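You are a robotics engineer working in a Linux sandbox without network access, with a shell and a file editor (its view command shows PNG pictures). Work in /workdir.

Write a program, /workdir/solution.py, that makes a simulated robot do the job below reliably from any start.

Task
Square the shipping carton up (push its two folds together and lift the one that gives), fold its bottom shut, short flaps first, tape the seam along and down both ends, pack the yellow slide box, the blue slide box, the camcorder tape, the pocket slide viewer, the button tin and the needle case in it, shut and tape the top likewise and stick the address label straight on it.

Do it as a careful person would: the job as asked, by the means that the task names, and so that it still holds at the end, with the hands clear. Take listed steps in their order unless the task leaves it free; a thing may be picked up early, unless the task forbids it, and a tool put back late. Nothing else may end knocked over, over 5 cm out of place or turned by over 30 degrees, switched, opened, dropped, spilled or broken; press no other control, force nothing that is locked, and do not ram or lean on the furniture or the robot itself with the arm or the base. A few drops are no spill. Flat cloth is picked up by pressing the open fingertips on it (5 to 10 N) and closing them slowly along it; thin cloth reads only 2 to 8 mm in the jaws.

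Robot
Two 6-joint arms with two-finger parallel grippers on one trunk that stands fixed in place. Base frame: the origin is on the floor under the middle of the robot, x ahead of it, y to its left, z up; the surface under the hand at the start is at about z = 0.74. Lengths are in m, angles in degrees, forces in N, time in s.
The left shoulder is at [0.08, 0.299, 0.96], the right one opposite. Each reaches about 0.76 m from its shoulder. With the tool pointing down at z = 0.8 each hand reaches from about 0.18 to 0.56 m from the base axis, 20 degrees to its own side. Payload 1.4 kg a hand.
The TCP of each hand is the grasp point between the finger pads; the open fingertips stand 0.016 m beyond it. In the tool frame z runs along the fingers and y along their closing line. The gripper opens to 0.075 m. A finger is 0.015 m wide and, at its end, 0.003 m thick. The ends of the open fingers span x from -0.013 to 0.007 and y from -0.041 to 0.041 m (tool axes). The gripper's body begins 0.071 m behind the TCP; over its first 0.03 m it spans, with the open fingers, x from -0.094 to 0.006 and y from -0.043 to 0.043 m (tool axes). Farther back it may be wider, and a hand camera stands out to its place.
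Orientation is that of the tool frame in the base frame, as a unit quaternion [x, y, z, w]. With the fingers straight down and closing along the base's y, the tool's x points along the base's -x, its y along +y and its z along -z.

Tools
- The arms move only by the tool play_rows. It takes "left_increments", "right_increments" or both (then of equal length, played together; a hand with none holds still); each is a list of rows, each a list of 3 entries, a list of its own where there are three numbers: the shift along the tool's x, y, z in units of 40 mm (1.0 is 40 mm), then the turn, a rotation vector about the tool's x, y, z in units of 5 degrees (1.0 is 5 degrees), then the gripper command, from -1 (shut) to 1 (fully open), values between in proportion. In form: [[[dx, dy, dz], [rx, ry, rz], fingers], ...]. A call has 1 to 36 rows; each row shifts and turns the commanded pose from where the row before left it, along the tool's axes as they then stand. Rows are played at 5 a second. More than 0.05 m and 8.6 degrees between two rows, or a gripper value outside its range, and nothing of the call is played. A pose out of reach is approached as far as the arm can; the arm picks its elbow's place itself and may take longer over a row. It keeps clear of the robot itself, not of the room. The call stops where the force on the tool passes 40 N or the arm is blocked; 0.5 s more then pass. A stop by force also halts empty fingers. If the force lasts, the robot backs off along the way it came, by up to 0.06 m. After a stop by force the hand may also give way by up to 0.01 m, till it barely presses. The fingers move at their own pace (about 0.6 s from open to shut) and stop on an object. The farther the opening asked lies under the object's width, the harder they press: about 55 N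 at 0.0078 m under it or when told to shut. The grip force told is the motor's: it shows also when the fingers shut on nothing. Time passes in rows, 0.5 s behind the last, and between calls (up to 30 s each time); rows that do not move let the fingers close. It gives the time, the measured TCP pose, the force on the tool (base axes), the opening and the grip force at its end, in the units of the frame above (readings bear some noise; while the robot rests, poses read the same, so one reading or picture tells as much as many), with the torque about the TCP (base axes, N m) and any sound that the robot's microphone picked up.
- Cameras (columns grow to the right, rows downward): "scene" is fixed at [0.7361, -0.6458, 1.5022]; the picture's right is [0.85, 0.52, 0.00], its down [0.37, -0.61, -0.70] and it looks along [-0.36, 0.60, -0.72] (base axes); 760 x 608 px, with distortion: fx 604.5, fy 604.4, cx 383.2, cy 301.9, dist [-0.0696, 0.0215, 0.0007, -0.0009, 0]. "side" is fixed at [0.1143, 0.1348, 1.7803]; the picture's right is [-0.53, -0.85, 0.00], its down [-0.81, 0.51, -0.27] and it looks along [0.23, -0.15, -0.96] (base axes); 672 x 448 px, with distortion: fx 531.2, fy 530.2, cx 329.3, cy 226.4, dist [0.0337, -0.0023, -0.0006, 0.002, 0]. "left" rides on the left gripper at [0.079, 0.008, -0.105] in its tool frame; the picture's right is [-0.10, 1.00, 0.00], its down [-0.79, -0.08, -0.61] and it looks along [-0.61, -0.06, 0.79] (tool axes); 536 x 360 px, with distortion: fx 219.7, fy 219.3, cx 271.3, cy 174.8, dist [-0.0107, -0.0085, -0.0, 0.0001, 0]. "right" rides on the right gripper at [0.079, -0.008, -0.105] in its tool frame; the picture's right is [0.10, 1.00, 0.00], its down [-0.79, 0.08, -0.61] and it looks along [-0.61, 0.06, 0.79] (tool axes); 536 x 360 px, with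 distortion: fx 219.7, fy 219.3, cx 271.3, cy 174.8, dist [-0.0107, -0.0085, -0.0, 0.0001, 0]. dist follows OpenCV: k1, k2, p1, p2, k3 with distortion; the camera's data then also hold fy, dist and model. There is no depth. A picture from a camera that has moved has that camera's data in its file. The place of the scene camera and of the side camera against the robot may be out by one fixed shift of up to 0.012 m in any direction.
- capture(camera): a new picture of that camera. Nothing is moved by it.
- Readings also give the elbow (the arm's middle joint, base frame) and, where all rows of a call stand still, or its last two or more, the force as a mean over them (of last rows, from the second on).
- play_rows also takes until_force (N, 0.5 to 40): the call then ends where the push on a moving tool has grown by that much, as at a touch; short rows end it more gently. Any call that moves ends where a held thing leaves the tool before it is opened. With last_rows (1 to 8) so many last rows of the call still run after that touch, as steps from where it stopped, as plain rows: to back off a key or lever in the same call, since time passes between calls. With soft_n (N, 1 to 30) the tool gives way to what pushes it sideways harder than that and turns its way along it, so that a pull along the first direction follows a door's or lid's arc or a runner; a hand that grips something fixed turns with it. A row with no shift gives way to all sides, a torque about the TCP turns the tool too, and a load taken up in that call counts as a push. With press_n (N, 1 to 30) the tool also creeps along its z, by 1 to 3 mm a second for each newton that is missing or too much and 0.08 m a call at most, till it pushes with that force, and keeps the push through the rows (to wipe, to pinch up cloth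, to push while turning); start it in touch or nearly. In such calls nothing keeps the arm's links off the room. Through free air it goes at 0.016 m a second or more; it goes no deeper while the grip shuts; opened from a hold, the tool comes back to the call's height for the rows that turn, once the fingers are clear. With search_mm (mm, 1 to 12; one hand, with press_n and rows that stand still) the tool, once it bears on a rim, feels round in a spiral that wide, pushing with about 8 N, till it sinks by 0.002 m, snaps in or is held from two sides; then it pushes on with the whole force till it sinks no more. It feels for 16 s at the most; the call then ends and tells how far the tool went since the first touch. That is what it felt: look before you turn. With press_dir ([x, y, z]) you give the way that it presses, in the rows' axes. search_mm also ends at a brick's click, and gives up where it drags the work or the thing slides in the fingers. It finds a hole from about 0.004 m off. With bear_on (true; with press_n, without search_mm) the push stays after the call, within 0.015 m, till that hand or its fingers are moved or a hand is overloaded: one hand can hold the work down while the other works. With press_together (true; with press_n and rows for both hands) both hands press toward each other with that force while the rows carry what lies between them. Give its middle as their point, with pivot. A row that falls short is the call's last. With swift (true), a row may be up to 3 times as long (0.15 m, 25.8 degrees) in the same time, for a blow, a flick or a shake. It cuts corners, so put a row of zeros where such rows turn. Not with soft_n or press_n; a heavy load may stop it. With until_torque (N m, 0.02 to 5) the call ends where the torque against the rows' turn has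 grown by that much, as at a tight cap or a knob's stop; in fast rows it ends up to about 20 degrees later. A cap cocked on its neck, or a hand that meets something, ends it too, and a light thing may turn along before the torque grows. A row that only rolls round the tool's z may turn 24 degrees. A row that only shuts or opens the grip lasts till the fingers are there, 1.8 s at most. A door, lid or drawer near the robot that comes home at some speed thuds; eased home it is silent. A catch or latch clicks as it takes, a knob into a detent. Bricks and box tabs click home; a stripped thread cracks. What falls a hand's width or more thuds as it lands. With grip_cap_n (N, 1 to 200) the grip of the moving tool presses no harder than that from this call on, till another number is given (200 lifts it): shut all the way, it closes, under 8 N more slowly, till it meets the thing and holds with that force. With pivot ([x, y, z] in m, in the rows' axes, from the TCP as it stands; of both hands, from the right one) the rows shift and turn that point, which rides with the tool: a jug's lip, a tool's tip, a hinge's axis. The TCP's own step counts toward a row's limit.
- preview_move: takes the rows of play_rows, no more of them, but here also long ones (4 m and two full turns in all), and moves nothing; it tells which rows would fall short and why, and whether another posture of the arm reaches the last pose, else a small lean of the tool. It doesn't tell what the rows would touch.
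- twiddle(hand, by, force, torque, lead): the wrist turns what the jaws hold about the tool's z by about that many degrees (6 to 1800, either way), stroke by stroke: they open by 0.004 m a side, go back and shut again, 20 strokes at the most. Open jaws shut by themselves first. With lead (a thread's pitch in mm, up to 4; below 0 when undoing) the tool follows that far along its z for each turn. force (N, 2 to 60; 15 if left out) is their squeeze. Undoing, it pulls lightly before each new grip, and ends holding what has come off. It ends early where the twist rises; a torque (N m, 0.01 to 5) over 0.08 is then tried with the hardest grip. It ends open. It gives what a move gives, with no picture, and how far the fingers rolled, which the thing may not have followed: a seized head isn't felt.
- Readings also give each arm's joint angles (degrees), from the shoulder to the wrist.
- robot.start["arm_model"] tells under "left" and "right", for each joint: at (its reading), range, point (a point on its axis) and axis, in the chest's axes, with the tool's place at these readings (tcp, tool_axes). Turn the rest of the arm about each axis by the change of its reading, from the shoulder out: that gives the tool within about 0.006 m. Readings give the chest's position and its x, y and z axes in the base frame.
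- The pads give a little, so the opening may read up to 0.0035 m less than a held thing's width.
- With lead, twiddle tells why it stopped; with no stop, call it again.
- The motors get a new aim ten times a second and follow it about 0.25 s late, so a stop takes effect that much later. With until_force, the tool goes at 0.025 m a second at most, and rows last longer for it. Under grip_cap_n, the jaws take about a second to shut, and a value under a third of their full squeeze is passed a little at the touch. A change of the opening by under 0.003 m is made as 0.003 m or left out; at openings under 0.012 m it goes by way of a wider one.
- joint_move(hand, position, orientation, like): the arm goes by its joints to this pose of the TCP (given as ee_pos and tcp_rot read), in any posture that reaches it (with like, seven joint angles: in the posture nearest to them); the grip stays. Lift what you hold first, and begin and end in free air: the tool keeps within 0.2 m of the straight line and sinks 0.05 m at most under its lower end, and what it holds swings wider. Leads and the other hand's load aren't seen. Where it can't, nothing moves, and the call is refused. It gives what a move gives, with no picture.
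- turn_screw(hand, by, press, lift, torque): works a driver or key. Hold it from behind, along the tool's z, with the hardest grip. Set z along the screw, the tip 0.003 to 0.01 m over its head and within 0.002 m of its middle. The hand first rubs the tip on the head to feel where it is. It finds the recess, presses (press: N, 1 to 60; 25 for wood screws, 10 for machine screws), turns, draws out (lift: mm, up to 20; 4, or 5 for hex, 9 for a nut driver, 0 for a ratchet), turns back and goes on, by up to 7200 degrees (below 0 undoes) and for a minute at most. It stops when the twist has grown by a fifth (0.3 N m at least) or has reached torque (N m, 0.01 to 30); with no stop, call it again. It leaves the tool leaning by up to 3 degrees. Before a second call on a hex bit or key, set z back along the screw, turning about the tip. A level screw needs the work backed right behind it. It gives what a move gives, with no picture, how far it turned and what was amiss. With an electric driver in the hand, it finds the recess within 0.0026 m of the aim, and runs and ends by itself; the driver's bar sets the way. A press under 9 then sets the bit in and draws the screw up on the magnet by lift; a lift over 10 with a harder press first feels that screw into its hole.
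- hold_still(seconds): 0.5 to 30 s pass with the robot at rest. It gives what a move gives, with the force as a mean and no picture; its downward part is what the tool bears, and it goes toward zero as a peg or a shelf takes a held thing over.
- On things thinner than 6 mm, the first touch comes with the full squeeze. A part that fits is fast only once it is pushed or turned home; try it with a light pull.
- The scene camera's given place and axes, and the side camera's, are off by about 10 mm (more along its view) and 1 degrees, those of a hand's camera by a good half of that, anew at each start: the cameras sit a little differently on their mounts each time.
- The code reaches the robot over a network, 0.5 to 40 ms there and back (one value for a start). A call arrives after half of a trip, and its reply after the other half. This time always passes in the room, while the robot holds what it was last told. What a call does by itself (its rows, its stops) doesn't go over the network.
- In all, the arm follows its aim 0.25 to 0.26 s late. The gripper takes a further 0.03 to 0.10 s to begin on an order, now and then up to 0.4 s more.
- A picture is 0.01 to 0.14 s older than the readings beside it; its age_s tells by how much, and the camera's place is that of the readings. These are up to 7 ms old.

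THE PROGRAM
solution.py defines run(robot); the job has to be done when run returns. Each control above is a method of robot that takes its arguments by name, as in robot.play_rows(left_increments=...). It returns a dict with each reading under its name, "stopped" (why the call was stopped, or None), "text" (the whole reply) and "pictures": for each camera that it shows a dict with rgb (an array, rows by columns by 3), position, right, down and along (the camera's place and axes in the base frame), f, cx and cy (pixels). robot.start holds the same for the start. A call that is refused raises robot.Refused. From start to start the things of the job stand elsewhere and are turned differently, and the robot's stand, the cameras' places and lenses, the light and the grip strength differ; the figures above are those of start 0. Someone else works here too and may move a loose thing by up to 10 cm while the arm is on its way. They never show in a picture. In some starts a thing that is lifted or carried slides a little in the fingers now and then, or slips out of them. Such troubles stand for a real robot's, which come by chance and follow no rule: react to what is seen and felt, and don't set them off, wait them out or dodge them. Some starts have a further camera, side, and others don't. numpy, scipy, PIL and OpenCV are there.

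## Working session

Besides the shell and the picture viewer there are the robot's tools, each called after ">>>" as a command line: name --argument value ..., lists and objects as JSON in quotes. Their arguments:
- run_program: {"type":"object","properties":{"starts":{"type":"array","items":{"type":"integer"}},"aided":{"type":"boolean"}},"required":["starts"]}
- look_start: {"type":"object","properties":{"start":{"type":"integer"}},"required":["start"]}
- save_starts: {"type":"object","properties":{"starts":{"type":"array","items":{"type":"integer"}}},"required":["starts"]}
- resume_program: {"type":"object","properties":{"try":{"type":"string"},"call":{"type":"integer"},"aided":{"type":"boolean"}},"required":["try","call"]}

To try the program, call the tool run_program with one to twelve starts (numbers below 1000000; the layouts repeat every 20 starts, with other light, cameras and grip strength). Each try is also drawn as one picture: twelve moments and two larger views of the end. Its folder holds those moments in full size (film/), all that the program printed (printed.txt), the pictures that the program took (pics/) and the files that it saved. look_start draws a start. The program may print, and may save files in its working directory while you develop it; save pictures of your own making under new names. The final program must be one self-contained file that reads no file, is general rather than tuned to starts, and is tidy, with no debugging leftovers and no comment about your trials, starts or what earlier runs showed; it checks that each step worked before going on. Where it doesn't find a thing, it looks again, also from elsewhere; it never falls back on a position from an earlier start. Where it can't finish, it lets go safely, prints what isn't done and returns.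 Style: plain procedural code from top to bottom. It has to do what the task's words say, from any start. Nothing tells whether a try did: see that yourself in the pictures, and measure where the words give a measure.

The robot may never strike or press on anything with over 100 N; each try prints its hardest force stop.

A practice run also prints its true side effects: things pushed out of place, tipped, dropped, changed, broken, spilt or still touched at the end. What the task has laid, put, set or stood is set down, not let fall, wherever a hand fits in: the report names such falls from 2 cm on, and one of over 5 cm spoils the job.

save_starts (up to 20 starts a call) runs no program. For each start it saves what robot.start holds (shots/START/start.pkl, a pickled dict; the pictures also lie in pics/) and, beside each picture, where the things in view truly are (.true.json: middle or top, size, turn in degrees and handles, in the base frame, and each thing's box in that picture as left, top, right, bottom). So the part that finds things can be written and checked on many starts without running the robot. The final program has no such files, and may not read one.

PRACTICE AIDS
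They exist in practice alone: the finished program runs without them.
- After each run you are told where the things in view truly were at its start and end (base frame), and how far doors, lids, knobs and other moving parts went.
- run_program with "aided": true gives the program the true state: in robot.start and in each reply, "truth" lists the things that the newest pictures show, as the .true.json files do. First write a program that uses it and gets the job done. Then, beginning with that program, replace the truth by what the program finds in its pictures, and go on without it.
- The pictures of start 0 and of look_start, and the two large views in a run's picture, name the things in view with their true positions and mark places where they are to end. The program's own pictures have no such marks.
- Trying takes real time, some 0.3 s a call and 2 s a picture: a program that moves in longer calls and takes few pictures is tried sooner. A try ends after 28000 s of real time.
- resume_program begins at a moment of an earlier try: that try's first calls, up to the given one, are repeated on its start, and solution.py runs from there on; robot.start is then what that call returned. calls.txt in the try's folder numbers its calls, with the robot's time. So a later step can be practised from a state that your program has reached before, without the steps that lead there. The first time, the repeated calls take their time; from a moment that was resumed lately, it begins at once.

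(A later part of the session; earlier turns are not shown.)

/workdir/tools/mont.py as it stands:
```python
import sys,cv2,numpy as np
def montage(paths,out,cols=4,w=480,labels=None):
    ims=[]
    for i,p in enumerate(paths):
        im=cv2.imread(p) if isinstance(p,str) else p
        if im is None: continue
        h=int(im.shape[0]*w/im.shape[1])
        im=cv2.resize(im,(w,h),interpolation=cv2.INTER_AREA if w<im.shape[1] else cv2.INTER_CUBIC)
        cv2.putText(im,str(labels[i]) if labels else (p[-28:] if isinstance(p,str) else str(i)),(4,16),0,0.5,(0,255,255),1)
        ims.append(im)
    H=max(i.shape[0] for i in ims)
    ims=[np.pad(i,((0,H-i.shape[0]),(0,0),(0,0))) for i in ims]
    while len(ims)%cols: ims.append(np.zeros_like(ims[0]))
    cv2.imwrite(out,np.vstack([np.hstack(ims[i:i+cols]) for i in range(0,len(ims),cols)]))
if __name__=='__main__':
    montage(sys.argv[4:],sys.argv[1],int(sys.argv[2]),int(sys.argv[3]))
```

View /workdir/v/m.png

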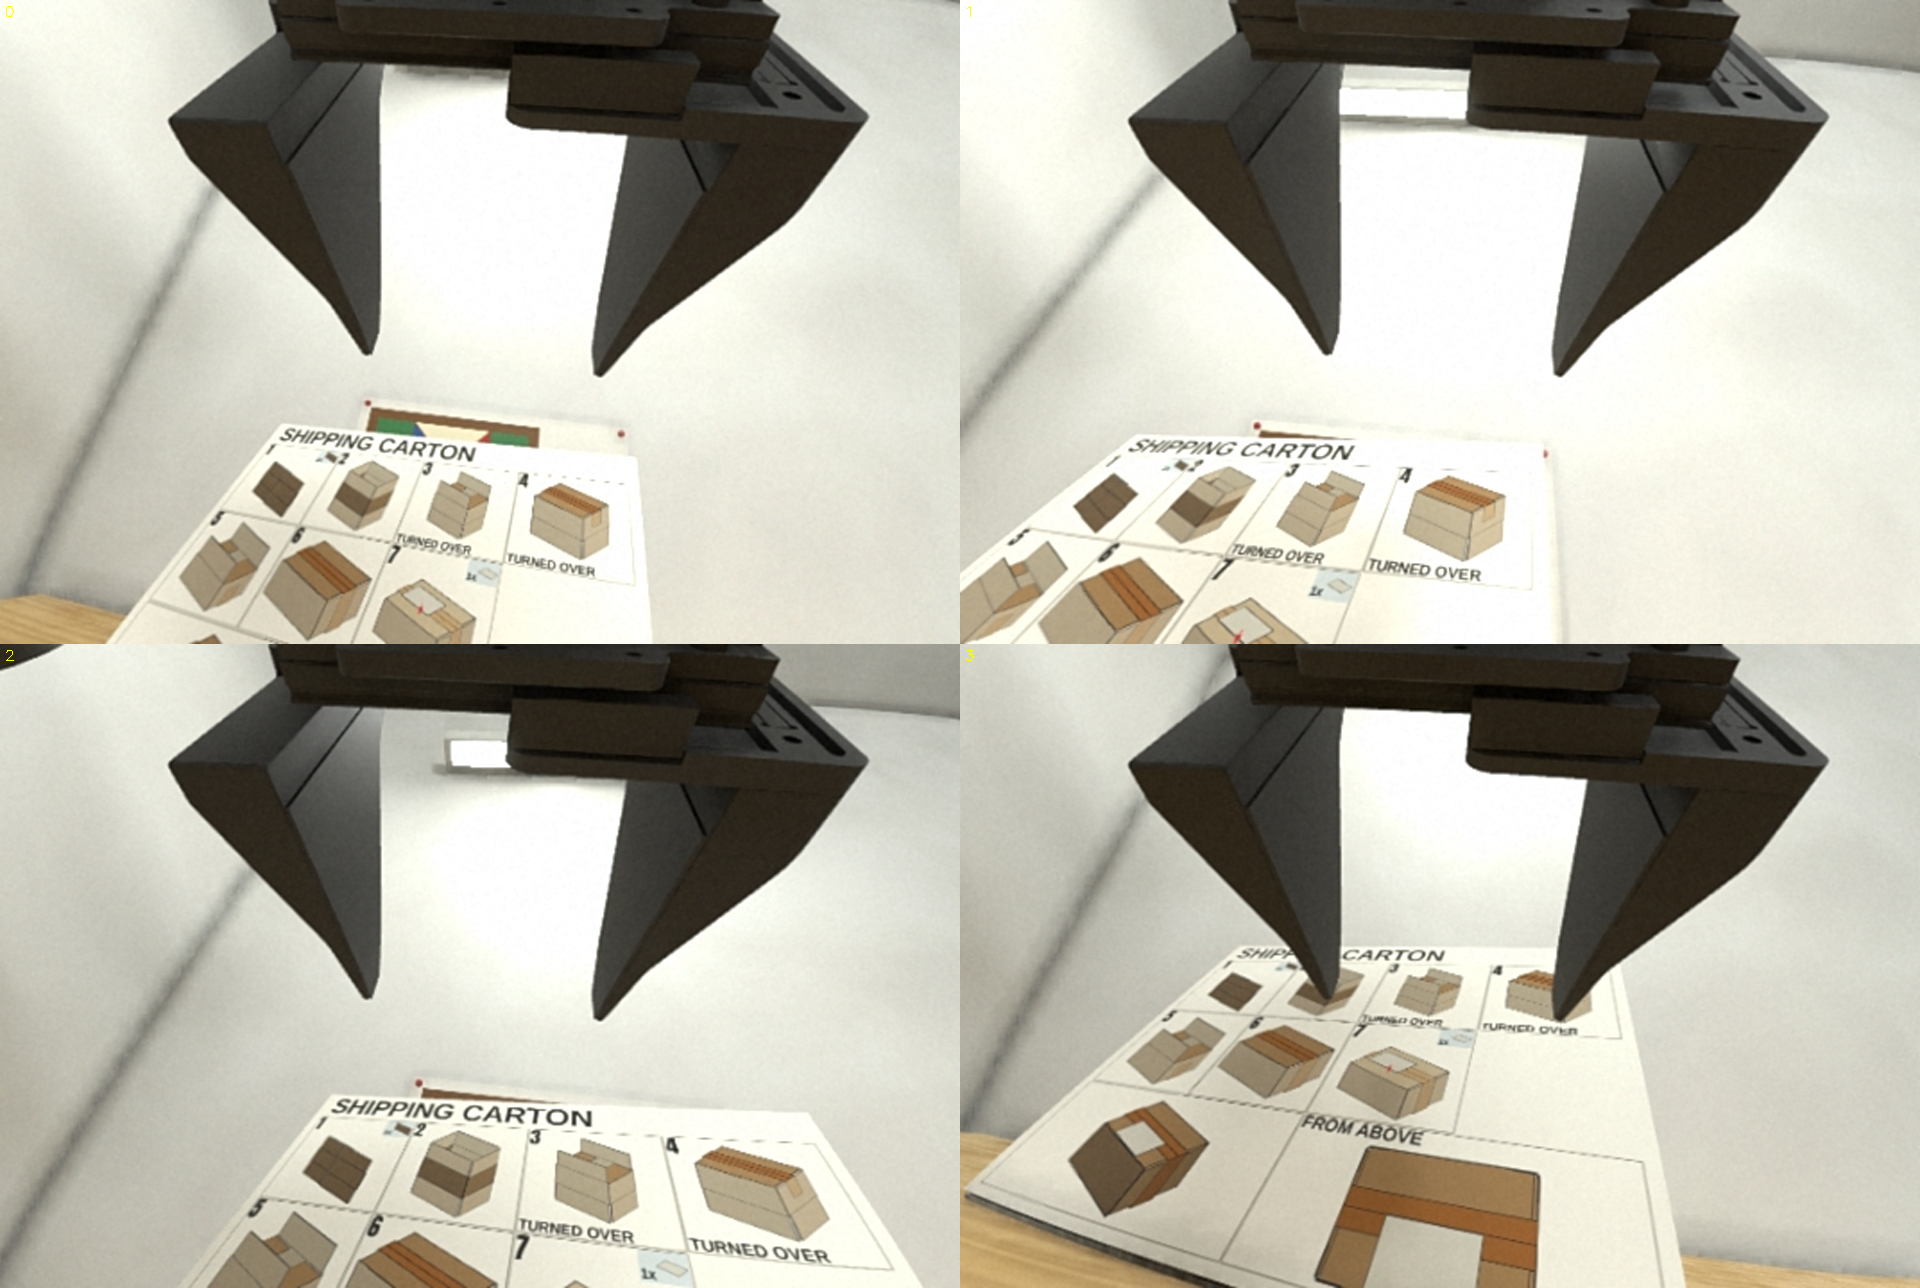

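View /workdir/v/m2.png

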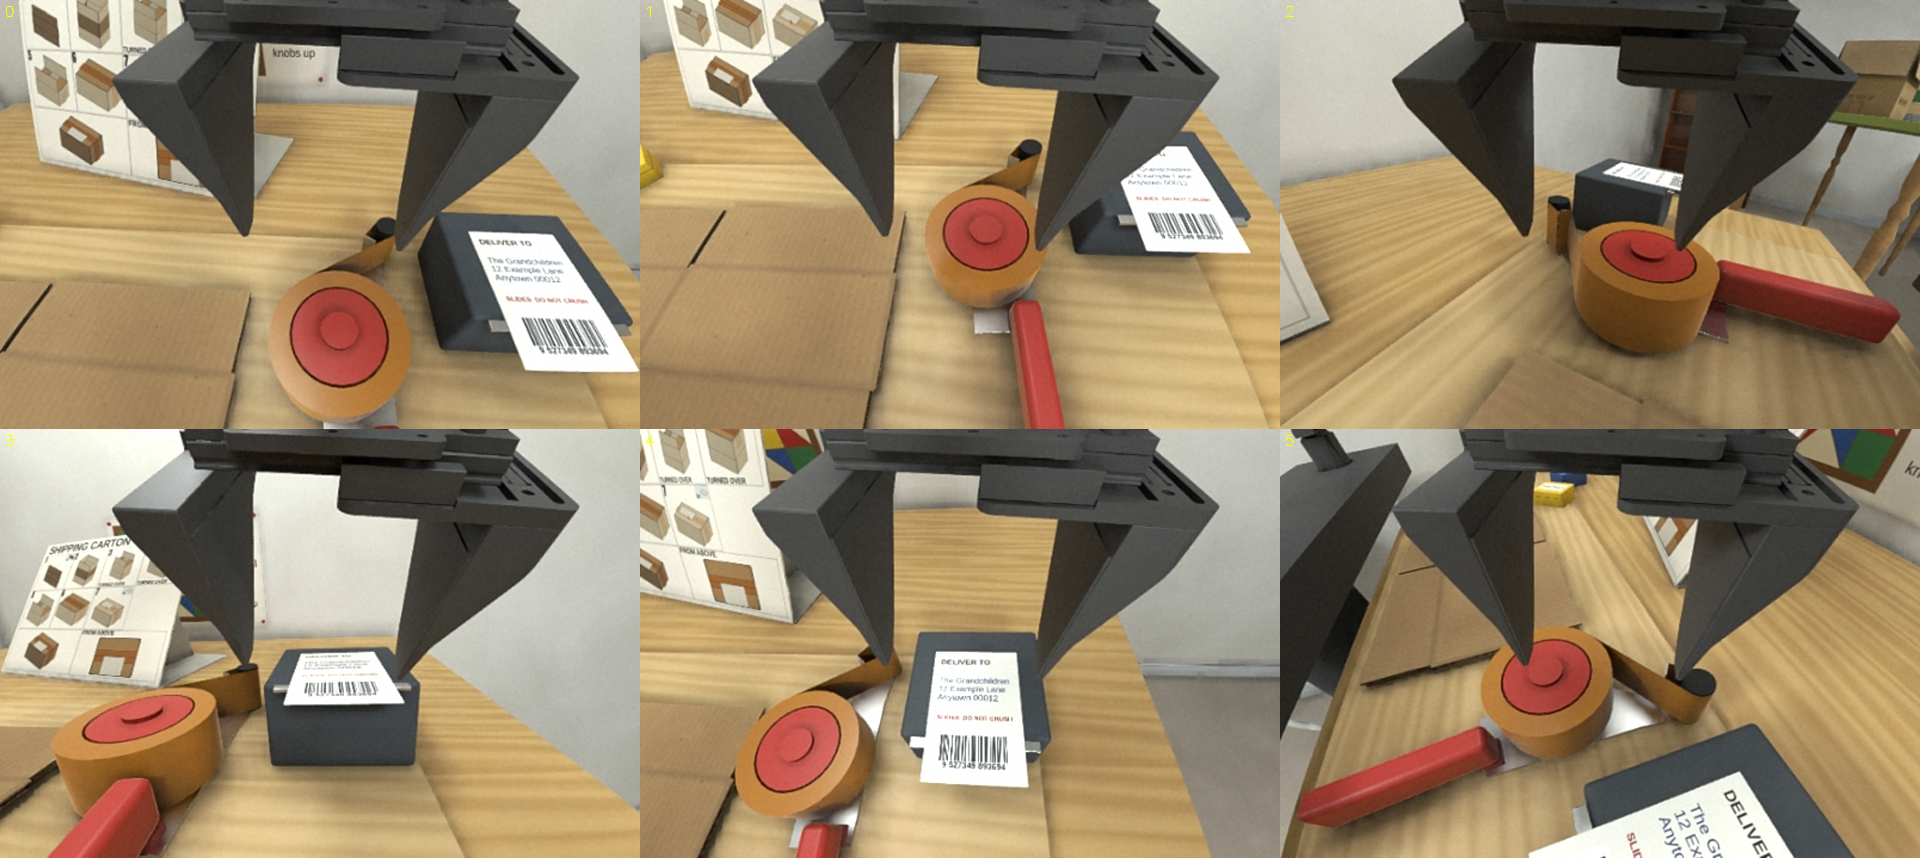

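```bash
cd /workdir; python3 - <<'E'
import pickle,numpy as np
from scipy.spatial.transform import Rotation as Rot
np.set_printoptions(precision=4,suppress=True,linewidth=200)
for s in range(6):
    st=pickle.load(open(f'shots/{s}/start.pkl','rb'))
    for h in ('left','right'):
        m=st['arm_model'][h]; P=np.array(m['point']); A=np.array(m['axis']); T=np.array(m['tool_axes']); q=np.array(m['at']); tcp=np.array(m['tcp'])
        # go to reference config q=[0,0,0,90,0,90,0]
        ref=np.array([0,0,0,90,0,90,0])
        for j in range(6,-1,-1):
            if j==2: continue
            R=Rot.from_rotvec(A[j]/np.linalg.norm(A[j])*np.radians(ref[j]-q[j])).as_matrix()
            for k in range(j+1,7):
                P[k]=P[j]+R@(P[k]-P[j]); A[k]=R@A[k]
            tcp=P[j]+R@(tcp-P[j]); T=T@R.T
        print(s,h,P[[1,3,4,5,6]].ravel(),tcp)
        if s==0: print(A,T)
    print(st['left_ee_pos'],st['right_ee_pos'],[ (st['pictures'][c]['f'],st['pictures'][c]['cx'],st['pictures'][c]['cy'],st['pictures'][c].get('dist')) for c in ('left','right')])
E
```

```text
0 left [0.08   0.3    0.     0.08   0.3    0.2639 0.325  0.3    0.324  0.399  0.3    0.3634 0.4343 0.3    0.324 ] [0.5653 0.3    0.28  ]
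[[ 0.      0.     -1.    ]
 [ 0.      1.      0.    ]
 [ 0.      0.      0.    ]
 [ 0.      1.      0.    ]
 [ 0.      1.     -0.    ]
 [-0.0001  0.      1.    ]
 [-1.      0.     -0.    ]] [[ 0.  0. -1.]
 [ 0.  1.  0.]
 [ 1. -0.  0.]]
0 right [ 0.08   -0.2999  0.      0.08   -0.2999  0.264   0.325  -0.3     0.324   0.3989 -0.3     0.3636  0.4343 -0.3     0.324 ] [ 0.5653 -0.2999  0.28  ]
[[ 0.      0.      1.    ]
 [-0.      1.      0.    ]
 [ 0.      0.      0.    ]
 [-0.      1.      0.    ]
 [-0.      1.      0.    ]
 [ 0.0001  0.     -1.    ]
 [ 1.     -0.      0.0001]] [[ 0.0001 -0.     -1.    ]
 [ 0.      1.     -0.    ]
 [ 1.     -0.      0.0001]]
[0.3448, 0.2889, 0.9655] [0.2622, -0.0795, 1.0065] [(219.7, 271.3, 174.8, array([-0.0107, -0.0085, -0.    ,  0.0001,  0.    ])), (219.7, 271.3, 174.8, array([-0.0107, -0.0085, -0.    ,  0.0001,  0.    ]))]
1 left [0.08   0.3    0.     0.08   0.3    0.264  0.325  0.3    0.324  0.399  0.3001 0.3635 0.4343 0.3    0.324 ] [0.5654 0.3    0.28  ]
1 right [ 0.08   -0.3    -0.      0.08   -0.2999  0.264   0.325  -0.3     0.324   0.399  -0.3     0.3635  0.4343 -0.3     0.324 ] [ 0.5653 -0.3     0.28  ]
[0.3086, 0.4531, 0.9646] [0.2723, 0.0218, 0.9661] [(219.7, 271.3, 174.8, array([-0.0107, -0.0085, -0.    ,  0.0001,  0.    ])), (219.7, 271.3, 174.8, array([-0.0107, -0.0085, -0.    ,  0.0001,  0.    ]))]
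2 left [ 0.08    0.3    -0.      0.0799  0.3     0.264   0.325   0.3     0.324   0.399   0.3     0.3635  0.4343  0.3001  0.324 ] [0.5653 0.3    0.28  ]
2 right [ 0.08   -0.3    -0.      0.0799 -0.3     0.264   0.325  -0.3     0.324   0.399  -0.3     0.3635  0.4343 -0.3     0.324 ] [ 0.5653 -0.3001  0.28  ]
[0.286, 0.3302, 1.0001] [0.2716, 0.0012, 0.9665] [(219.7, 271.3, 174.8, array([-0.0107, -0.0085, -0.    ,  0.0001,  0.    ])), (219.7, 271.3, 174.8, array([-0.0107, -0.0085, -0.    ,  0.0001,  0.    ]))]
3 left [0.08   0.3    0.     0.08   0.3    0.264  0.3249 0.3    0.324  0.3989 0.3    0.3636 0.4343 0.2999 0.3241] [0.5652 0.3    0.28  ]
3 right [ 0.08   -0.3    -0.      0.0799 -0.3     0.264   0.325  -0.3     0.324   0.399  -0.3001  0.3635  0.4343 -0.3001  0.324 ] [ 0.5653 -0.3001  0.28  ]
[0.3189, 0.4145, 0.9657] [0.2714, -0.0068, 0.9659] [(219.7, 271.3, 174.8, array([-0.0107, -0.0085, -0.    ,  0.0001,  0.    ])), (219.7, 271.3, 174.8, array([-0.0107, -0.0085, -0.    ,  0.0001,  0.    ]))]
4 left [ 0.08    0.2999 -0.      0.08    0.3     0.264   0.325   0.3     0.324   0.399   0.3     0.3635  0.4343  0.3     0.3239] [0.5653 0.3    0.2799]
4 right [ 0.08   -0.3     0.      0.08   -0.3     0.264   0.325  -0.3     0.324   0.399  -0.3     0.3635  0.4343 -0.3     0.324 ] [ 0.5653 -0.3     0.28  ]
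[0.2637, 0.4092, 0.9651] [0.2703, 0.0282, 0.968] [(219.7, 271.3, 174.8, array([-0.0107, -0.0085, -0.    ,  0.0001,  0.    ])), (219.7, 271.3, 174.8, array([-0.0107, -0.0085, -0.    ,  0.0001,  0.    ]))]
5 left [0.08   0.3    0.     0.08   0.3    0.264  0.325  0.3    0.324  0.399  0.3    0.3635 0.4343 0.3    0.3241] [0.5653 0.2999 0.28  ]
5 right [ 0.08   -0.3     0.      0.08   -0.3     0.264   0.325  -0.3     0.324   0.3989 -0.3     0.3634  0.4342 -0.3     0.3239] [ 0.5653 -0.2999  0.28  ]
[0.2314, 0.3184, 0.9988] [0.2703, 0.0413, 0.9662] [(219.7, 271.3, 174.8, array([-0.0107, -0.0085, -0.    ,  0.0001,  0.    ])), (219.7, 271.3, 174.8, array([-0.0107, -0.0085, -0.    ,  0.0001,  0.    ]))]
```

```bash
cd /workdir; mkdir -p src exp; cat > src/kin.py <<'E'
import numpy as np
import cv2
from scipy.spatial.transform import Rotation as Rot
from scipy.optimize import least_squares

HANDS = ('left', 'right')
SIDE = {'left': 1.0, 'right': -1.0}
X, Y, Z = np.eye(3)
DOWN = np.diag([-1.0, 1.0, -1.0])
LIMITS = np.array([[-148, 148], [-88, 118], [-88, 85], [-88, 88], [-88, 88], [-118, 118]], float)
LINKS = np.array([[0.02, 0, 0], [0, 0, 0.264], [0.245, 0, 0.06], [0.074, 0, 0], [0.1663, 0, 0], [0, 0, -0.044]])
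AXES = (Z, Y, Y, Y, Z, X)
TOOL_AT_ZERO = np.array([[0, 0, 1.0], [0, 1, 0], [-1, 0, 0]])


def vec(*a):
    return np.array(a, float)


def unit(v):
    return np.asarray(v, float) / np.linalg.norm(v)


def turn(axis, degrees):
    return cv2.Rodrigues(np.asarray(axis, float) * np.radians(degrees))[0]


def rotvec(R):
    return np.degrees(Rot.from_matrix(R).as_rotvec())


def frame(p, R=np.eye(3)):
    T = np.eye(4)
    T[:3, :3], T[:3, 3] = R, p
    return T


def inverse(T):
    return frame(-T[:3, :3].T @ T[:3, 3], T[:3, :3].T)


def apply(T, points):
    return np.asarray(points, float) @ T[:3, :3].T + T[:3, 3]


def joints_of(reply, hand):
    q, s = reply[hand + '_joint angles'], -SIDE[hand]
    return vec(s * q[0], q[1], q[3] - 90, q[4], -s * (q[5] - 90), s * q[6])


def chain(hand, q):
    """Tool frame, joint points and joint axes for the joint angles q."""
    p, R = vec(0.06, 0.3 * SIDE[hand], 0.96), np.eye(3)
    points, axes = [], []
    for axis, link, angle in zip(AXES, LINKS, q):
        points.append(p)
        axes.append(R @ axis)
        R = R @ turn(axis, angle)
        p = p + R @ link
    return frame(p, R @ TOOL_AT_ZERO), np.array(points), np.array(axes)


def forward(hand, q):
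    return chain(hand, q)[0]


def joints_for(hand, T):
    """Joint angles, elbow up, that put the tool at T."""
    z = T[:3, 2]
    w = T[:3, 3] - 0.1663 * z - 0.044 * T[:3, 0] - vec(0.06, 0.3 * SIDE[hand], 0.96)
    a1 = np.degrees(np.arctan2(w[1], w[0]))
    back = turn(Z, -a1)
    w, z = back @ w, back @ z
    pitch = np.arctan2(-z[2], z[0])
    if pitch < -np.pi / 2:
        pitch += 2 * np.pi
    a5 = np.degrees(np.arcsin(np.clip(z[1], -1, 1)))
    r, h = w[0] - 0.02 - 0.074 * np.cos(pitch), w[2] + 0.074 * np.sin(pitch)
    upper, fore, d = 0.264, np.hypot(0.245, 0.06), np.hypot(r, h)
    bend = np.arccos(np.clip((d * d - upper ** 2 - fore ** 2) / (2 * upper * fore), -1, 1))
    a2 = np.degrees(np.arctan2(r, h) - np.arctan2(fore * np.sin(bend), upper + fore * np.cos(bend)))
    a3 = np.degrees(bend + np.arctan2(0.06, 0.245)) - 90
    pitch = np.degrees(pitch)
    rest = (turn(Z, a1) @ turn(Y, pitch) @ turn(Z, a5)).T @ T[:3, 1]
    return vec(a1, a2, a3, pitch - a2 - a3, a5, np.degrees(np.arctan2(rest[2], rest[1])))


def margin(hand, T):
    """Degrees that the nearest joint has left at the pose T."""
    q = joints_for(hand, T)
    return min((q - LIMITS[:, 0]).min(), (LIMITS[:, 1] - q).min())


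def aim(yaw=0.0, lean=0.0, roll=0.0):
    """Tool axes: fingers leant from straight down toward the heading yaw, then rolled."""
    return turn(Z, yaw) @ turn(Y, -lean) @ DOWN @ turn(Z, roll)
E
cat > exp/e2.py <<'E'
import pickle
def read(r,h): return frame(r[h+'_ee_pos'],Rot.from_quat(r[h+'_tcp_rot']).as_matrix())
def rows_to(A,B,g,v=0.15,w=35):
    d=B[:3,3]-A[:3,3]; rv=rotvec(A[:3,:3].T@B[:3,:3])
    n=int(max(1,np.ceil(np.linalg.norm(d)/(v*0.2)),np.ceil(np.linalg.norm(rv)/(w*0.2))))
    rows=[];R=A[:3,:3]
    for i in range(n):
        rows.append([list(R.T@d/n/0.04),list(rv/n/5),g]); R=R@turn(rv/n,1)
    return rows
def run(robot):
    rng=np.random.default_rng(1)
    r=robot.start
    cmd={h:read(r,h) for h in HANDS}
    T={t['name']:t for t in r['truth']}
    cy=T['shipping carton']['centre'][1]
    data=[]
    def go(h,B):
        rows=rows_to(cmd[h],B,1)
        for i in range(0,len(rows),36): r=robot.play_rows(**{h+'_increments':rows[i:i+36]})
        cmd[h]=B
        if r['stopped']: print(r['stopped'])
        return r
    print(robot.preview_move(right_increments=[[[0,0,-1],[0,0,0],1]]*8)['text'])
    park={'left':frame([0.25,0.55,1.0],aim(40,20)),'right':frame([0.25,-0.55,1.0],aim(-40,20))}
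    for h in HANDS: go(h,park[h])
    for c in ('scene','side'):
        p=robot.capture(camera=c); data.append((c,None,p['pictures'][c],None,p['truth']))
    print(p['pictures'][c].keys())
    for h in HANDS:
        n=0
        while n<45:
            p=vec(rng.uniform(0.22,0.48),SIDE[h]*rng.uniform(-0.1,0.5),rng.uniform(0.9,1.15))
            R=aim(rng.uniform(-100,100),rng.uniform(-10,60),rng.uniform(-70,70))
            B=frame(p,R)
            if min(margin(h,frame(cmd[h][:3,3]*(1-a)+p*a,cmd[h][:3,:3]@turn(rotvec(cmd[h][:3,:3].T@R),a))) for a in np.linspace(0.1,1,10))<6: continue
            c=apply(B,[0.079,0,-0.105]); d=R@vec(-0.2,0,1); hit=c+d*(0.75-c[2])/d[2]
            if d[2]>-0.4 or not(0.25<hit[0]<0.6 and cy-0.45<hit[1]<cy+0.3) or c[0]<0.17: continue
            r=go(h,B); r=robot.hold_still(seconds=0.5)
            pic=robot.capture(camera=h)
            data.append((h,{k:v for k,v in r.items() if k not in('truth','text')},pic['pictures'][h],B,pic['truth']))
            n+=1
        robot.joint_move(hand=h,position=list(park[h][:3,3]),orientation=list(Rot.from_matrix(park[h][:3,:3]).as_quat()))
    pickle.dump(data,open('data.pkl','wb'))
    print('done')
E
cat src/kin.py exp/e2.py > solution.py; python3 - <<'E'
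exec(open('src/kin.py').read())
import pickle
st=pickle.load(open('shots/0/start.pkl','rb'))
for h in HANDS:
    q=joints_of(st,h);T=forward(h,q);print(q,T[:3,3],joints_for(h,T))
    q=vec(20,10,-20,30,40,50);print(joints_for(h,forward(h,q)))
E
```

```text
[-2.2 12.4  4.1 73.5  0.4 -1.5] [0.3444475  0.28908186 0.96548292] [-2.2 12.4  4.1 73.5  0.4 -1.5]
[ 20.  10. -20.  30.  40.  50.]
[42.  12.8 -5.9 82.6 -0.3 41.9] [ 0.26258035 -0.07922715  1.00684313] [42.  12.8 -5.9 82.6 -0.3 41.9]
[ 20.  10. -20.  30.  40.  50.]
```

>>> run_program --starts '[0,1,5]' --aided true

```text
start 0: the program ran to its end; ended at 377 s after 277 calls; force stops 1, the hardest at 58 N; side effects: none; picture: runs/003_start0/film.png
truly, at the start (base frame, m): shipping carton middle [0.31, 0.005, 0.751], turned -90.0 degrees; yellow slide box middle [0.485, 0.156, 0.764], turned 136.0 degrees; shipping carton inside top [0.268, 0.005, 0.827], turned -90.0 degrees; blue slide box middle [0.543, 0.26, 0.761], turned -159.0 degrees; camcorder tape middle [0.376, 0.163, 0.758], turned -99.0 degrees; pocket slide viewer middle [0.294, 0.358, 0.766], turned 151.0 degrees; button tin middle [0.283, 0.17, 0.762], turned 133.0 degrees; needle case middle [0.335, 0.275, 0.759], turned 0.0 degrees; address label middle [0.415, -0.495, 0.824], turned -90.0 degrees; shipping carton back bottom flap middle [0.224, -0.145, 0.76], turned to 0.0 degrees (shut 90.0, open 0.0); shipping carton back wall middle [0.31, -0.145, 0.76], turned to 178.0 degrees (shut 90.0, open 0.0); shipping carton right bottom flap middle [0.227, -0.18, 0.753], turned to -0.0 degrees (shut 90.0, open 0.0); shipping carton right wall middle [0.31, -0.18, 0.753], turned to 2.0 degrees (shut 90.0, open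 0.0); packing board middle [0.34, -0.1, 0.744], turned -90.0 degrees; shipping carton front bottom flap middle [0.224, 0.005, 0.751], turned to 0.0 degrees (shut 90.0, open 0.0); shipping carton left bottom flap middle [0.228, 0.04, 0.757], turned to 0.0 degrees (shut 90.0, open 0.0)
truly, at the end (base frame, m): yellow slide box middle [0.485, 0.156, 0.764], turned 136.0 degrees; shipping carton inside top [0.268, 0.005, 0.827], turned -90.0 degrees; blue slide box middle [0.543, 0.26, 0.761], turned -159.0 degrees; camcorder tape middle [0.376, 0.163, 0.758], turned -99.0 degrees; pocket slide viewer middle [0.294, 0.358, 0.766], turned 151.0 degrees; button tin middle [0.283, 0.17, 0.762], turned 133.0 degrees; needle case middle [0.335, 0.275, 0.759], turned 0.0 degrees; address label middle [0.415, -0.495, 0.824], turned -90.0 degrees; label feeder middle [0.441, -0.495, 0.786], turned -90.0 degrees; red tape gun middle [0.348, -0.353, 0.778], turned 5.0 degrees; shipping carton right bottom flap middle [0.227, -0.18, 0.753], turned to -0.0 degrees (shut 90.0, open 0.0); shipping carton right wall middle [0.31, -0.18, 0.753], turned to 2.0 degrees (shut 90.0, open 0.0); shipping carton right top flap middle [0.392, -0.18, 0.753], turned to -0.0 degrees (shut 90.0, open 0.0)
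truly, parts that move: shipping carton back bottom flap turns from 90 (shut) to 0 (open) degrees: 0 at the start, 0 to 0 on the way, 0 at the end; shipping carton back wall turns from 90 (shut) to 0 (open) degrees: 178 at the start, 178 to 178 on the way, 178 at the end; shipping carton right bottom flap turns from 90 (shut) to 0 (open) degrees: -0 at the start, -0 to -0 on the way, -0 at the end; shipping carton right wall turns from 90 (shut) to 0 (open) degrees: 2 at the start, 2 to 2 on the way, 2 at the end; shipping carton front bottom flap turns from 90 (shut) to 0 (open) degrees: 0 at the start, 0 to 0 on the way, 0 at the end; shipping carton left bottom flap turns from 90 (shut) to 0 (open) degrees: 0 at the start, 0 to 0 on the way, 0 at the end; shipping carton right top flap turns from 90 (shut) to 0 (open) degrees: -0 at the start, -0 to -0 on the way, -0 at the end; shipping carton left wall turns from 90 (shut) to 0 (open) degrees: 2 at the start, 2 to 2 on the way, 2 at the end
right hand would fall short: row 1, 2, 3, 4, 5, 6, 7, 8 (row 1: joint 4 at its end (1 is at the shoulder); short by 0.019 m and 0.0 degrees; no clear posture reaches the last pose from here)
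stopped in row 10 (left hand): the arm was blocked (forearm on something outside); the commanded pose is now the measured one
dict_keys(['position', 'right', 'down', 'along', 'f', 'cx', 'cy', 'fy', 'dist', 'model', 'age_s', 'rgb'])
done

start 1: the program ran to its end; ended at 360 s after 277 calls; force stops 0; side effects: none; picture: runs/003_start1/film.png
truly, at the start (base frame, m): shipping carton middle [0.305, 0.116, 0.751], turned -90.0 degrees; yellow slide box middle [0.44, 0.301, 0.764], turned 0.0 degrees; shipping carton inside top [0.263, 0.116, 0.827], turned -90.0 degrees; blue slide box middle [0.47, 0.415, 0.764], turned -111.0 degrees; camcorder tape middle [0.33, 0.301, 0.758], turned 0.0 degrees; pocket slide viewer middle [0.225, 0.301, 0.766], turned -90.0 degrees; button tin middle [0.225, 0.389, 0.762], turned -90.0 degrees; needle case middle [0.314, 0.428, 0.759], turned -31.0 degrees; address label middle [0.411, -0.384, 0.824], turned -90.0 degrees; shipping carton back wall middle [0.306, -0.034, 0.76], turned to 178.0 degrees (shut 90.0, open 0.0); shipping carton back bottom flap middle [0.219, -0.034, 0.76], turned to 0.0 degrees (shut 90.0, open 0.0); packing board middle [0.335, 0.011, 0.744], turned -90.0 degrees; shipping carton right wall middle [0.306, -0.069, 0.753], turned to 2.0 degrees (shut 90.0, open 0.0); shipping carton front bottom flap middle [0.219, 0.116, 0.751], turned to 0.0 degrees (shut 90.0, open 0.0); shipping carton right bottom flap middle [0.223, -0.069, 0.753], turned to -0.0 degrees (shut 90.0, open 0.0); shipping carton left wall middle [0.305, 0.151, 0.757], turned to 2.0 degrees (shut 90.0, open 0.0)
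truly, at the end (base frame, m): yellow slide box middle [0.44, 0.301, 0.764], turned 0.0 degrees; shipping carton inside top [0.263, 0.116, 0.827], turned -90.0 degrees; blue slide box middle [0.47, 0.415, 0.764], turned -111.0 degrees; camcorder tape middle [0.33, 0.301, 0.758], turned 0.0 degrees; pocket slide viewer middle [0.225, 0.301, 0.766], turned -90.0 degrees; button tin middle [0.225, 0.389, 0.762], turned -90.0 degrees; needle case middle [0.314, 0.428, 0.759], turned -31.0 degrees; address label middle [0.411, -0.384, 0.824], turned -90.0 degrees; label feeder middle [0.437, -0.384, 0.786], turned -90.0 degrees; red tape gun middle [0.344, -0.242, 0.778], turned 5.0 degrees; shipping carton left wall middle [0.305, 0.151, 0.757], turned to 2.0 degrees (shut 90.0, open 0.0); shipping carton left bottom flap middle [0.223, 0.151, 0.757], turned to 0.0 degrees (shut 90.0, open 0.0); shipping carton left top flap middle [0.388, 0.151, 0.757], turned to 0.0 degrees (shut 90.0, open 0.0)
truly, parts that move: shipping carton back wall turns from 90 (shut) to 0 (open) degrees: 178 at the start, 178 to 178 on the way, 178 at the end; shipping carton back bottom flap turns from 90 (shut) to 0 (open) degrees: 0 at the start, 0 to 0 on the way, 0 at the end; shipping carton right wall turns from 90 (shut) to 0 (open) degrees: 2 at the start, 2 to 2 on the way, 2 at the end; shipping carton front bottom flap turns from 90 (shut) to 0 (open) degrees: 0 at the start, 0 to 0 on the way, 0 at the end; shipping carton right bottom flap turns from 90 (shut) to 0 (open) degrees: -0 at the start, -0 to -0 on the way, -0 at the end; shipping carton left wall turns from 90 (shut) to 0 (open) degrees: 2 at the start, 2 to 2 on the way, 2 at the end; shipping carton left bottom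 flap turns from 90 (shut) to 0 (open) degrees: 0 at the start, 0 to 0 on the way, 0 at the end; shipping carton left top flap turns from 90 (shut) to 0 (open) degrees: 0 at the start, 0 to 0 on the way, 0 at the end
right hand would fall short: row 1, 2, 3, 4, 5, 6, 7, 8 (row 1: joint 4 at its end (1 is at the shoulder); short by 0.012 m and 0.0 degrees; no clear posture reaches the last pose from here)
dict_keys(['position', 'right', 'down', 'along', 'f', 'cx', 'cy', 'fy', 'dist', 'model', 'age_s', 'rgb'])
done

start 5: the program ran to its end; ended at 366 s after 277 calls; force stops 0; side effects: none; picture: runs/003_start5/film.png
truly, at the start (base frame, m): shipping carton middle [0.319, 0.183, 0.751], turned -91.0 degrees; yellow slide box middle [0.465, 0.392, 0.764], turned 36.0 degrees; shipping carton inside top [0.276, 0.183, 0.827], turned -91.0 degrees; blue slide box middle [0.486, 0.513, 0.764], turned 94.0 degrees; camcorder tape middle [0.328, 0.343, 0.758], turned -135.0 degrees; pocket slide viewer middle [0.241, 0.368, 0.766], turned -91.0 degrees; button tin middle [0.241, 0.456, 0.762], turned -91.0 degrees; needle case middle [0.329, 0.512, 0.759], turned -12.0 degrees; address label middle [0.418, -0.319, 0.824], turned -91.0 degrees; shipping carton back bottom flap middle [0.231, 0.034, 0.76], turned to 0.0 degrees (shut 90.0, open 0.0); shipping carton back wall middle [0.317, 0.033, 0.76], turned to 178.0 degrees (shut 90.0, open 0.0); packing board middle [0.347, 0.077, 0.744], turned -91.0 degrees; shipping carton back top flap middle [0.403, 0.032, 0.76], turned to 0.0 degrees (shut 90.0, open 0.0); shipping carton front bottom flap middle [0.232, 0.183, 0.751], turned to 0.0 degrees (shut 90.0, open 0.0); shipping carton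 left bottom flap middle [0.237, 0.219, 0.757], turned to 0.0 degrees (shut 90.0, open 0.0); shipping carton left wall middle [0.319, 0.218, 0.757], turned to 2.0 degrees (shut 90.0, open 0.0)
truly, at the end (base frame, m): shipping carton middle [0.319, 0.183, 0.751], turned -91.0 degrees; yellow slide box middle [0.465, 0.392, 0.764], turned 36.0 degrees; shipping carton inside top [0.276, 0.183, 0.827], turned -91.0 degrees; blue slide box middle [0.486, 0.513, 0.764], turned 94.0 degrees; camcorder tape middle [0.328, 0.343, 0.758], turned -135.0 degrees; pocket slide viewer middle [0.241, 0.368, 0.766], turned -91.0 degrees; button tin middle [0.241, 0.456, 0.762], turned -91.0 degrees; needle case middle [0.329, 0.512, 0.759], turned -12.0 degrees; address label middle [0.418, -0.319, 0.824], turned -91.0 degrees; label feeder middle [0.444, -0.319, 0.786], turned -91.0 degrees; shipping carton left bottom flap middle [0.237, 0.219, 0.757], turned to 0.0 degrees (shut 90.0, open 0.0); shipping carton left wall middle [0.319, 0.218, 0.757], turned to 2.0 degrees (shut 90.0, open 0.0); shipping carton left top flap middle [0.401, 0.217, 0.757], turned to 0.0 degrees (shut 90.0, open 0.0); shipping carton front bottom flap middle [0.232, 0.183, 0.751], turned to 0.0 degrees (shut 90.0, open 0.0)
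truly, parts that move: shipping carton back bottom flap turns from 90 (shut) to 0 (open) degrees: 0 at the start, 0 to 0 on the way, 0 at the end; shipping carton back wall turns from 90 (shut) to 0 (open) degrees: 178 at the start, 178 to 178 on the way, 178 at the end; shipping carton back top flap turns from 90 (shut) to 0 (open) degrees: 0 at the start, 0 to 0 on the way, 0 at the end; shipping carton front bottom flap turns from 90 (shut) to 0 (open) degrees: 0 at the start, 0 to 0 on the way, 0 at the end; shipping carton left bottom flap turns from 90 (shut) to 0 (open) degrees: 0 at the start, 0 to 0 on the way, 0 at the end; shipping carton left wall turns from 90 (shut) to 0 (open) degrees: 2 at the start, 2 to 2 on the way, 2 at the end; shipping carton left top flap turns from 90 (shut) to 0 (open) degrees: 0 at the start, 0 to 0 on the way, 0 at the end; shipping carton front top flap turns from 90 (shut) to 0 (open) degrees: 0 at the start, 0 to 0 on the way, 0 at the end
right hand would fall short: row 1, 2, 3, 4, 5, 6, 7, 8 (row 1: joint 4 at its end (1 is at the shoulder); short by 0.021 m and 0.0 degrees; no clear posture reaches the last pose from here)
dict_keys(['position', 'right', 'down', 'along', 'f', 'cx', 'cy', 'fy', 'dist', 'model', 'age_s', 'rgb'])
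done
```

```bash
cd /workdir; cat > tools/sfm.py <<'E'
import sys,pickle,time
exec(open('/workdir/src/kin.py').read())
np.set_printoptions(precision=4,suppress=True,linewidth=200)
def camT(p): 
    R=np.array([p['right'],p['down'],p['along']]).T; u,s,v=np.linalg.svd(R); return frame(p['position'],u@v)
def Kof(p): return np.array([[p['f'],0,p['cx']],[0,p.get('fy',p['f']),p['cy']],[0,0,1]])
def norm(p,uv): return cv2.undistortPoints(np.asarray(uv,np.float64).reshape(-1,1,2),Kof(p),np.array(p['dist'])).reshape(-1,2)
def proj(p,T,P):
    c=apply(inverse(T),P); 
    x=c[...,0]/c[...,2]; y=c[...,1]/c[...,2]; k1,k2,p1,p2,k3=p['dist']; r=x*x+y*y; s=1+k1*r+k2*r*r
    u=x*s+2*p1*x*y+p2*(r+2*x*x); v=y*s+p1*(r+2*y*y)+2*p2*x*y
    bad=(c[...,2]<0.01)|(r>2.6)
    return np.stack([np.where(bad,-99,u*p['f']+p['cx']),np.where(bad,-99,v*p['fy']+p['cy'])],-1)
def ortho(p,T,z=0.755,x0=0.1,x1=0.7,y0=-0.7,y1=0.6,res=0.0015,img=None):
    xs=np.arange(x1,x0,-res); ys=np.arange(y1,y0,-res)
    G=np.stack(list(np.meshgrid(xs,ys,indexing='ij'))+[np.full((len(xs),len(ys)),z)],-1)
    uv=proj(p,T,G).astype(np.float32)
    return cv2.remap(p['rgb'] if img is None else img,uv,None,cv2.INTER_CUBIC if img is None else cv2.INTER_NEAREST),uv
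E
python3 - <<'E'
exec(open('tools/sfm.py').read())
sys.path.insert(0,'tools')
from mont import *
D=pickle.load(open('runs/003_start1/data.pkl','rb'))
print(len(D))
ims=[ortho(d[2],camT(d[2]))[0][...,::-1].copy() for d in D[:1]+D[2:8]+D[50:55]]
montage(ims,'v/m.png',3,640)
for h in HANDS:
    A=np.array([d[2]['rgb'] for d in D if d[0]==h]); cv2.imwrite(f'v/med_{h}.png',np.median(A,0)[...,::-1])
    for d in [d for d in D if d[0]==h][:3]:
        r=d[1]; Tt=frame(r[h+'_ee_pos'],Rot.from_quat(r[h+'_tcp_rot']).as_matrix())
        print((inverse(Tt)@camT(d[2]))[:3].ravel())
    E=np.array([joints_of(d[1],h)-joints_for(h,d[3]) for d in D if d[0]==h]); print(h,'track err',E.mean(0),E.std(0),abs(E).max(0))
    E=np.array([d[1][h+'_ee_pos']-d[3][:3,3] for d in D if d[0]==h]); print(h,'track err',E.mean(0),E.std(0),abs(E).max(0))
montage(['v/med_left.png','v/med_right.png'],'v/m2.png',2,536)
E
```

```text
92
[-0.0992 -0.7862 -0.6099  0.08    0.9951 -0.078  -0.0613  0.0077  0.0006 -0.613   0.7901 -0.1048]
[-0.0982 -0.7863 -0.61    0.0804  0.9952 -0.0775 -0.0604  0.008   0.0002 -0.613   0.7901 -0.1047]
[-0.0994 -0.7861 -0.6101  0.08    0.995  -0.0788 -0.0606  0.0075 -0.0004 -0.6131  0.79   -0.1047]
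left track err [-0.1863 -0.4234  0.4745 -0.2225  0.3452  0.0757] [0.3474 0.588  0.7244 0.5581 0.438  0.4143] [0.9024 1.4601 2.3106 1.3999 1.0714 0.8653]
left track err [-0.0005 -0.      0.0002] [0.0023 0.002  0.0028] [0.0056 0.0079 0.0075]
[ 0.0978 -0.7861 -0.6103  0.0785  0.9952  0.0774  0.0598 -0.008   0.0002 -0.6132  0.7899 -0.1045]
[ 0.0961 -0.7871 -0.6093  0.0784  0.9954  0.0767  0.058  -0.0071  0.001  -0.612   0.7908 -0.1044]
[ 0.098  -0.7869 -0.6092  0.0788  0.9952  0.0778  0.0595 -0.0074  0.0006 -0.6121  0.7907 -0.1045]
right track err [-0.1101 -0.4466  0.6448 -0.5533 -0.0086  0.2102] [0.2504 0.6731 0.7256 0.4718 0.3923 0.4842] [0.5023 1.9596 2.7561 1.7026 0.8645 1.0947]
right track err [-0.0001 -0.0005 -0.0001] [0.0022 0.0021 0.0029] [0.0046 0.0068 0.0067][ WARN:0@2.157] global loadsave.cpp:1063 imwrite_ Unsupported depth image for selected encoder is fallbacked to CV_8U.
```

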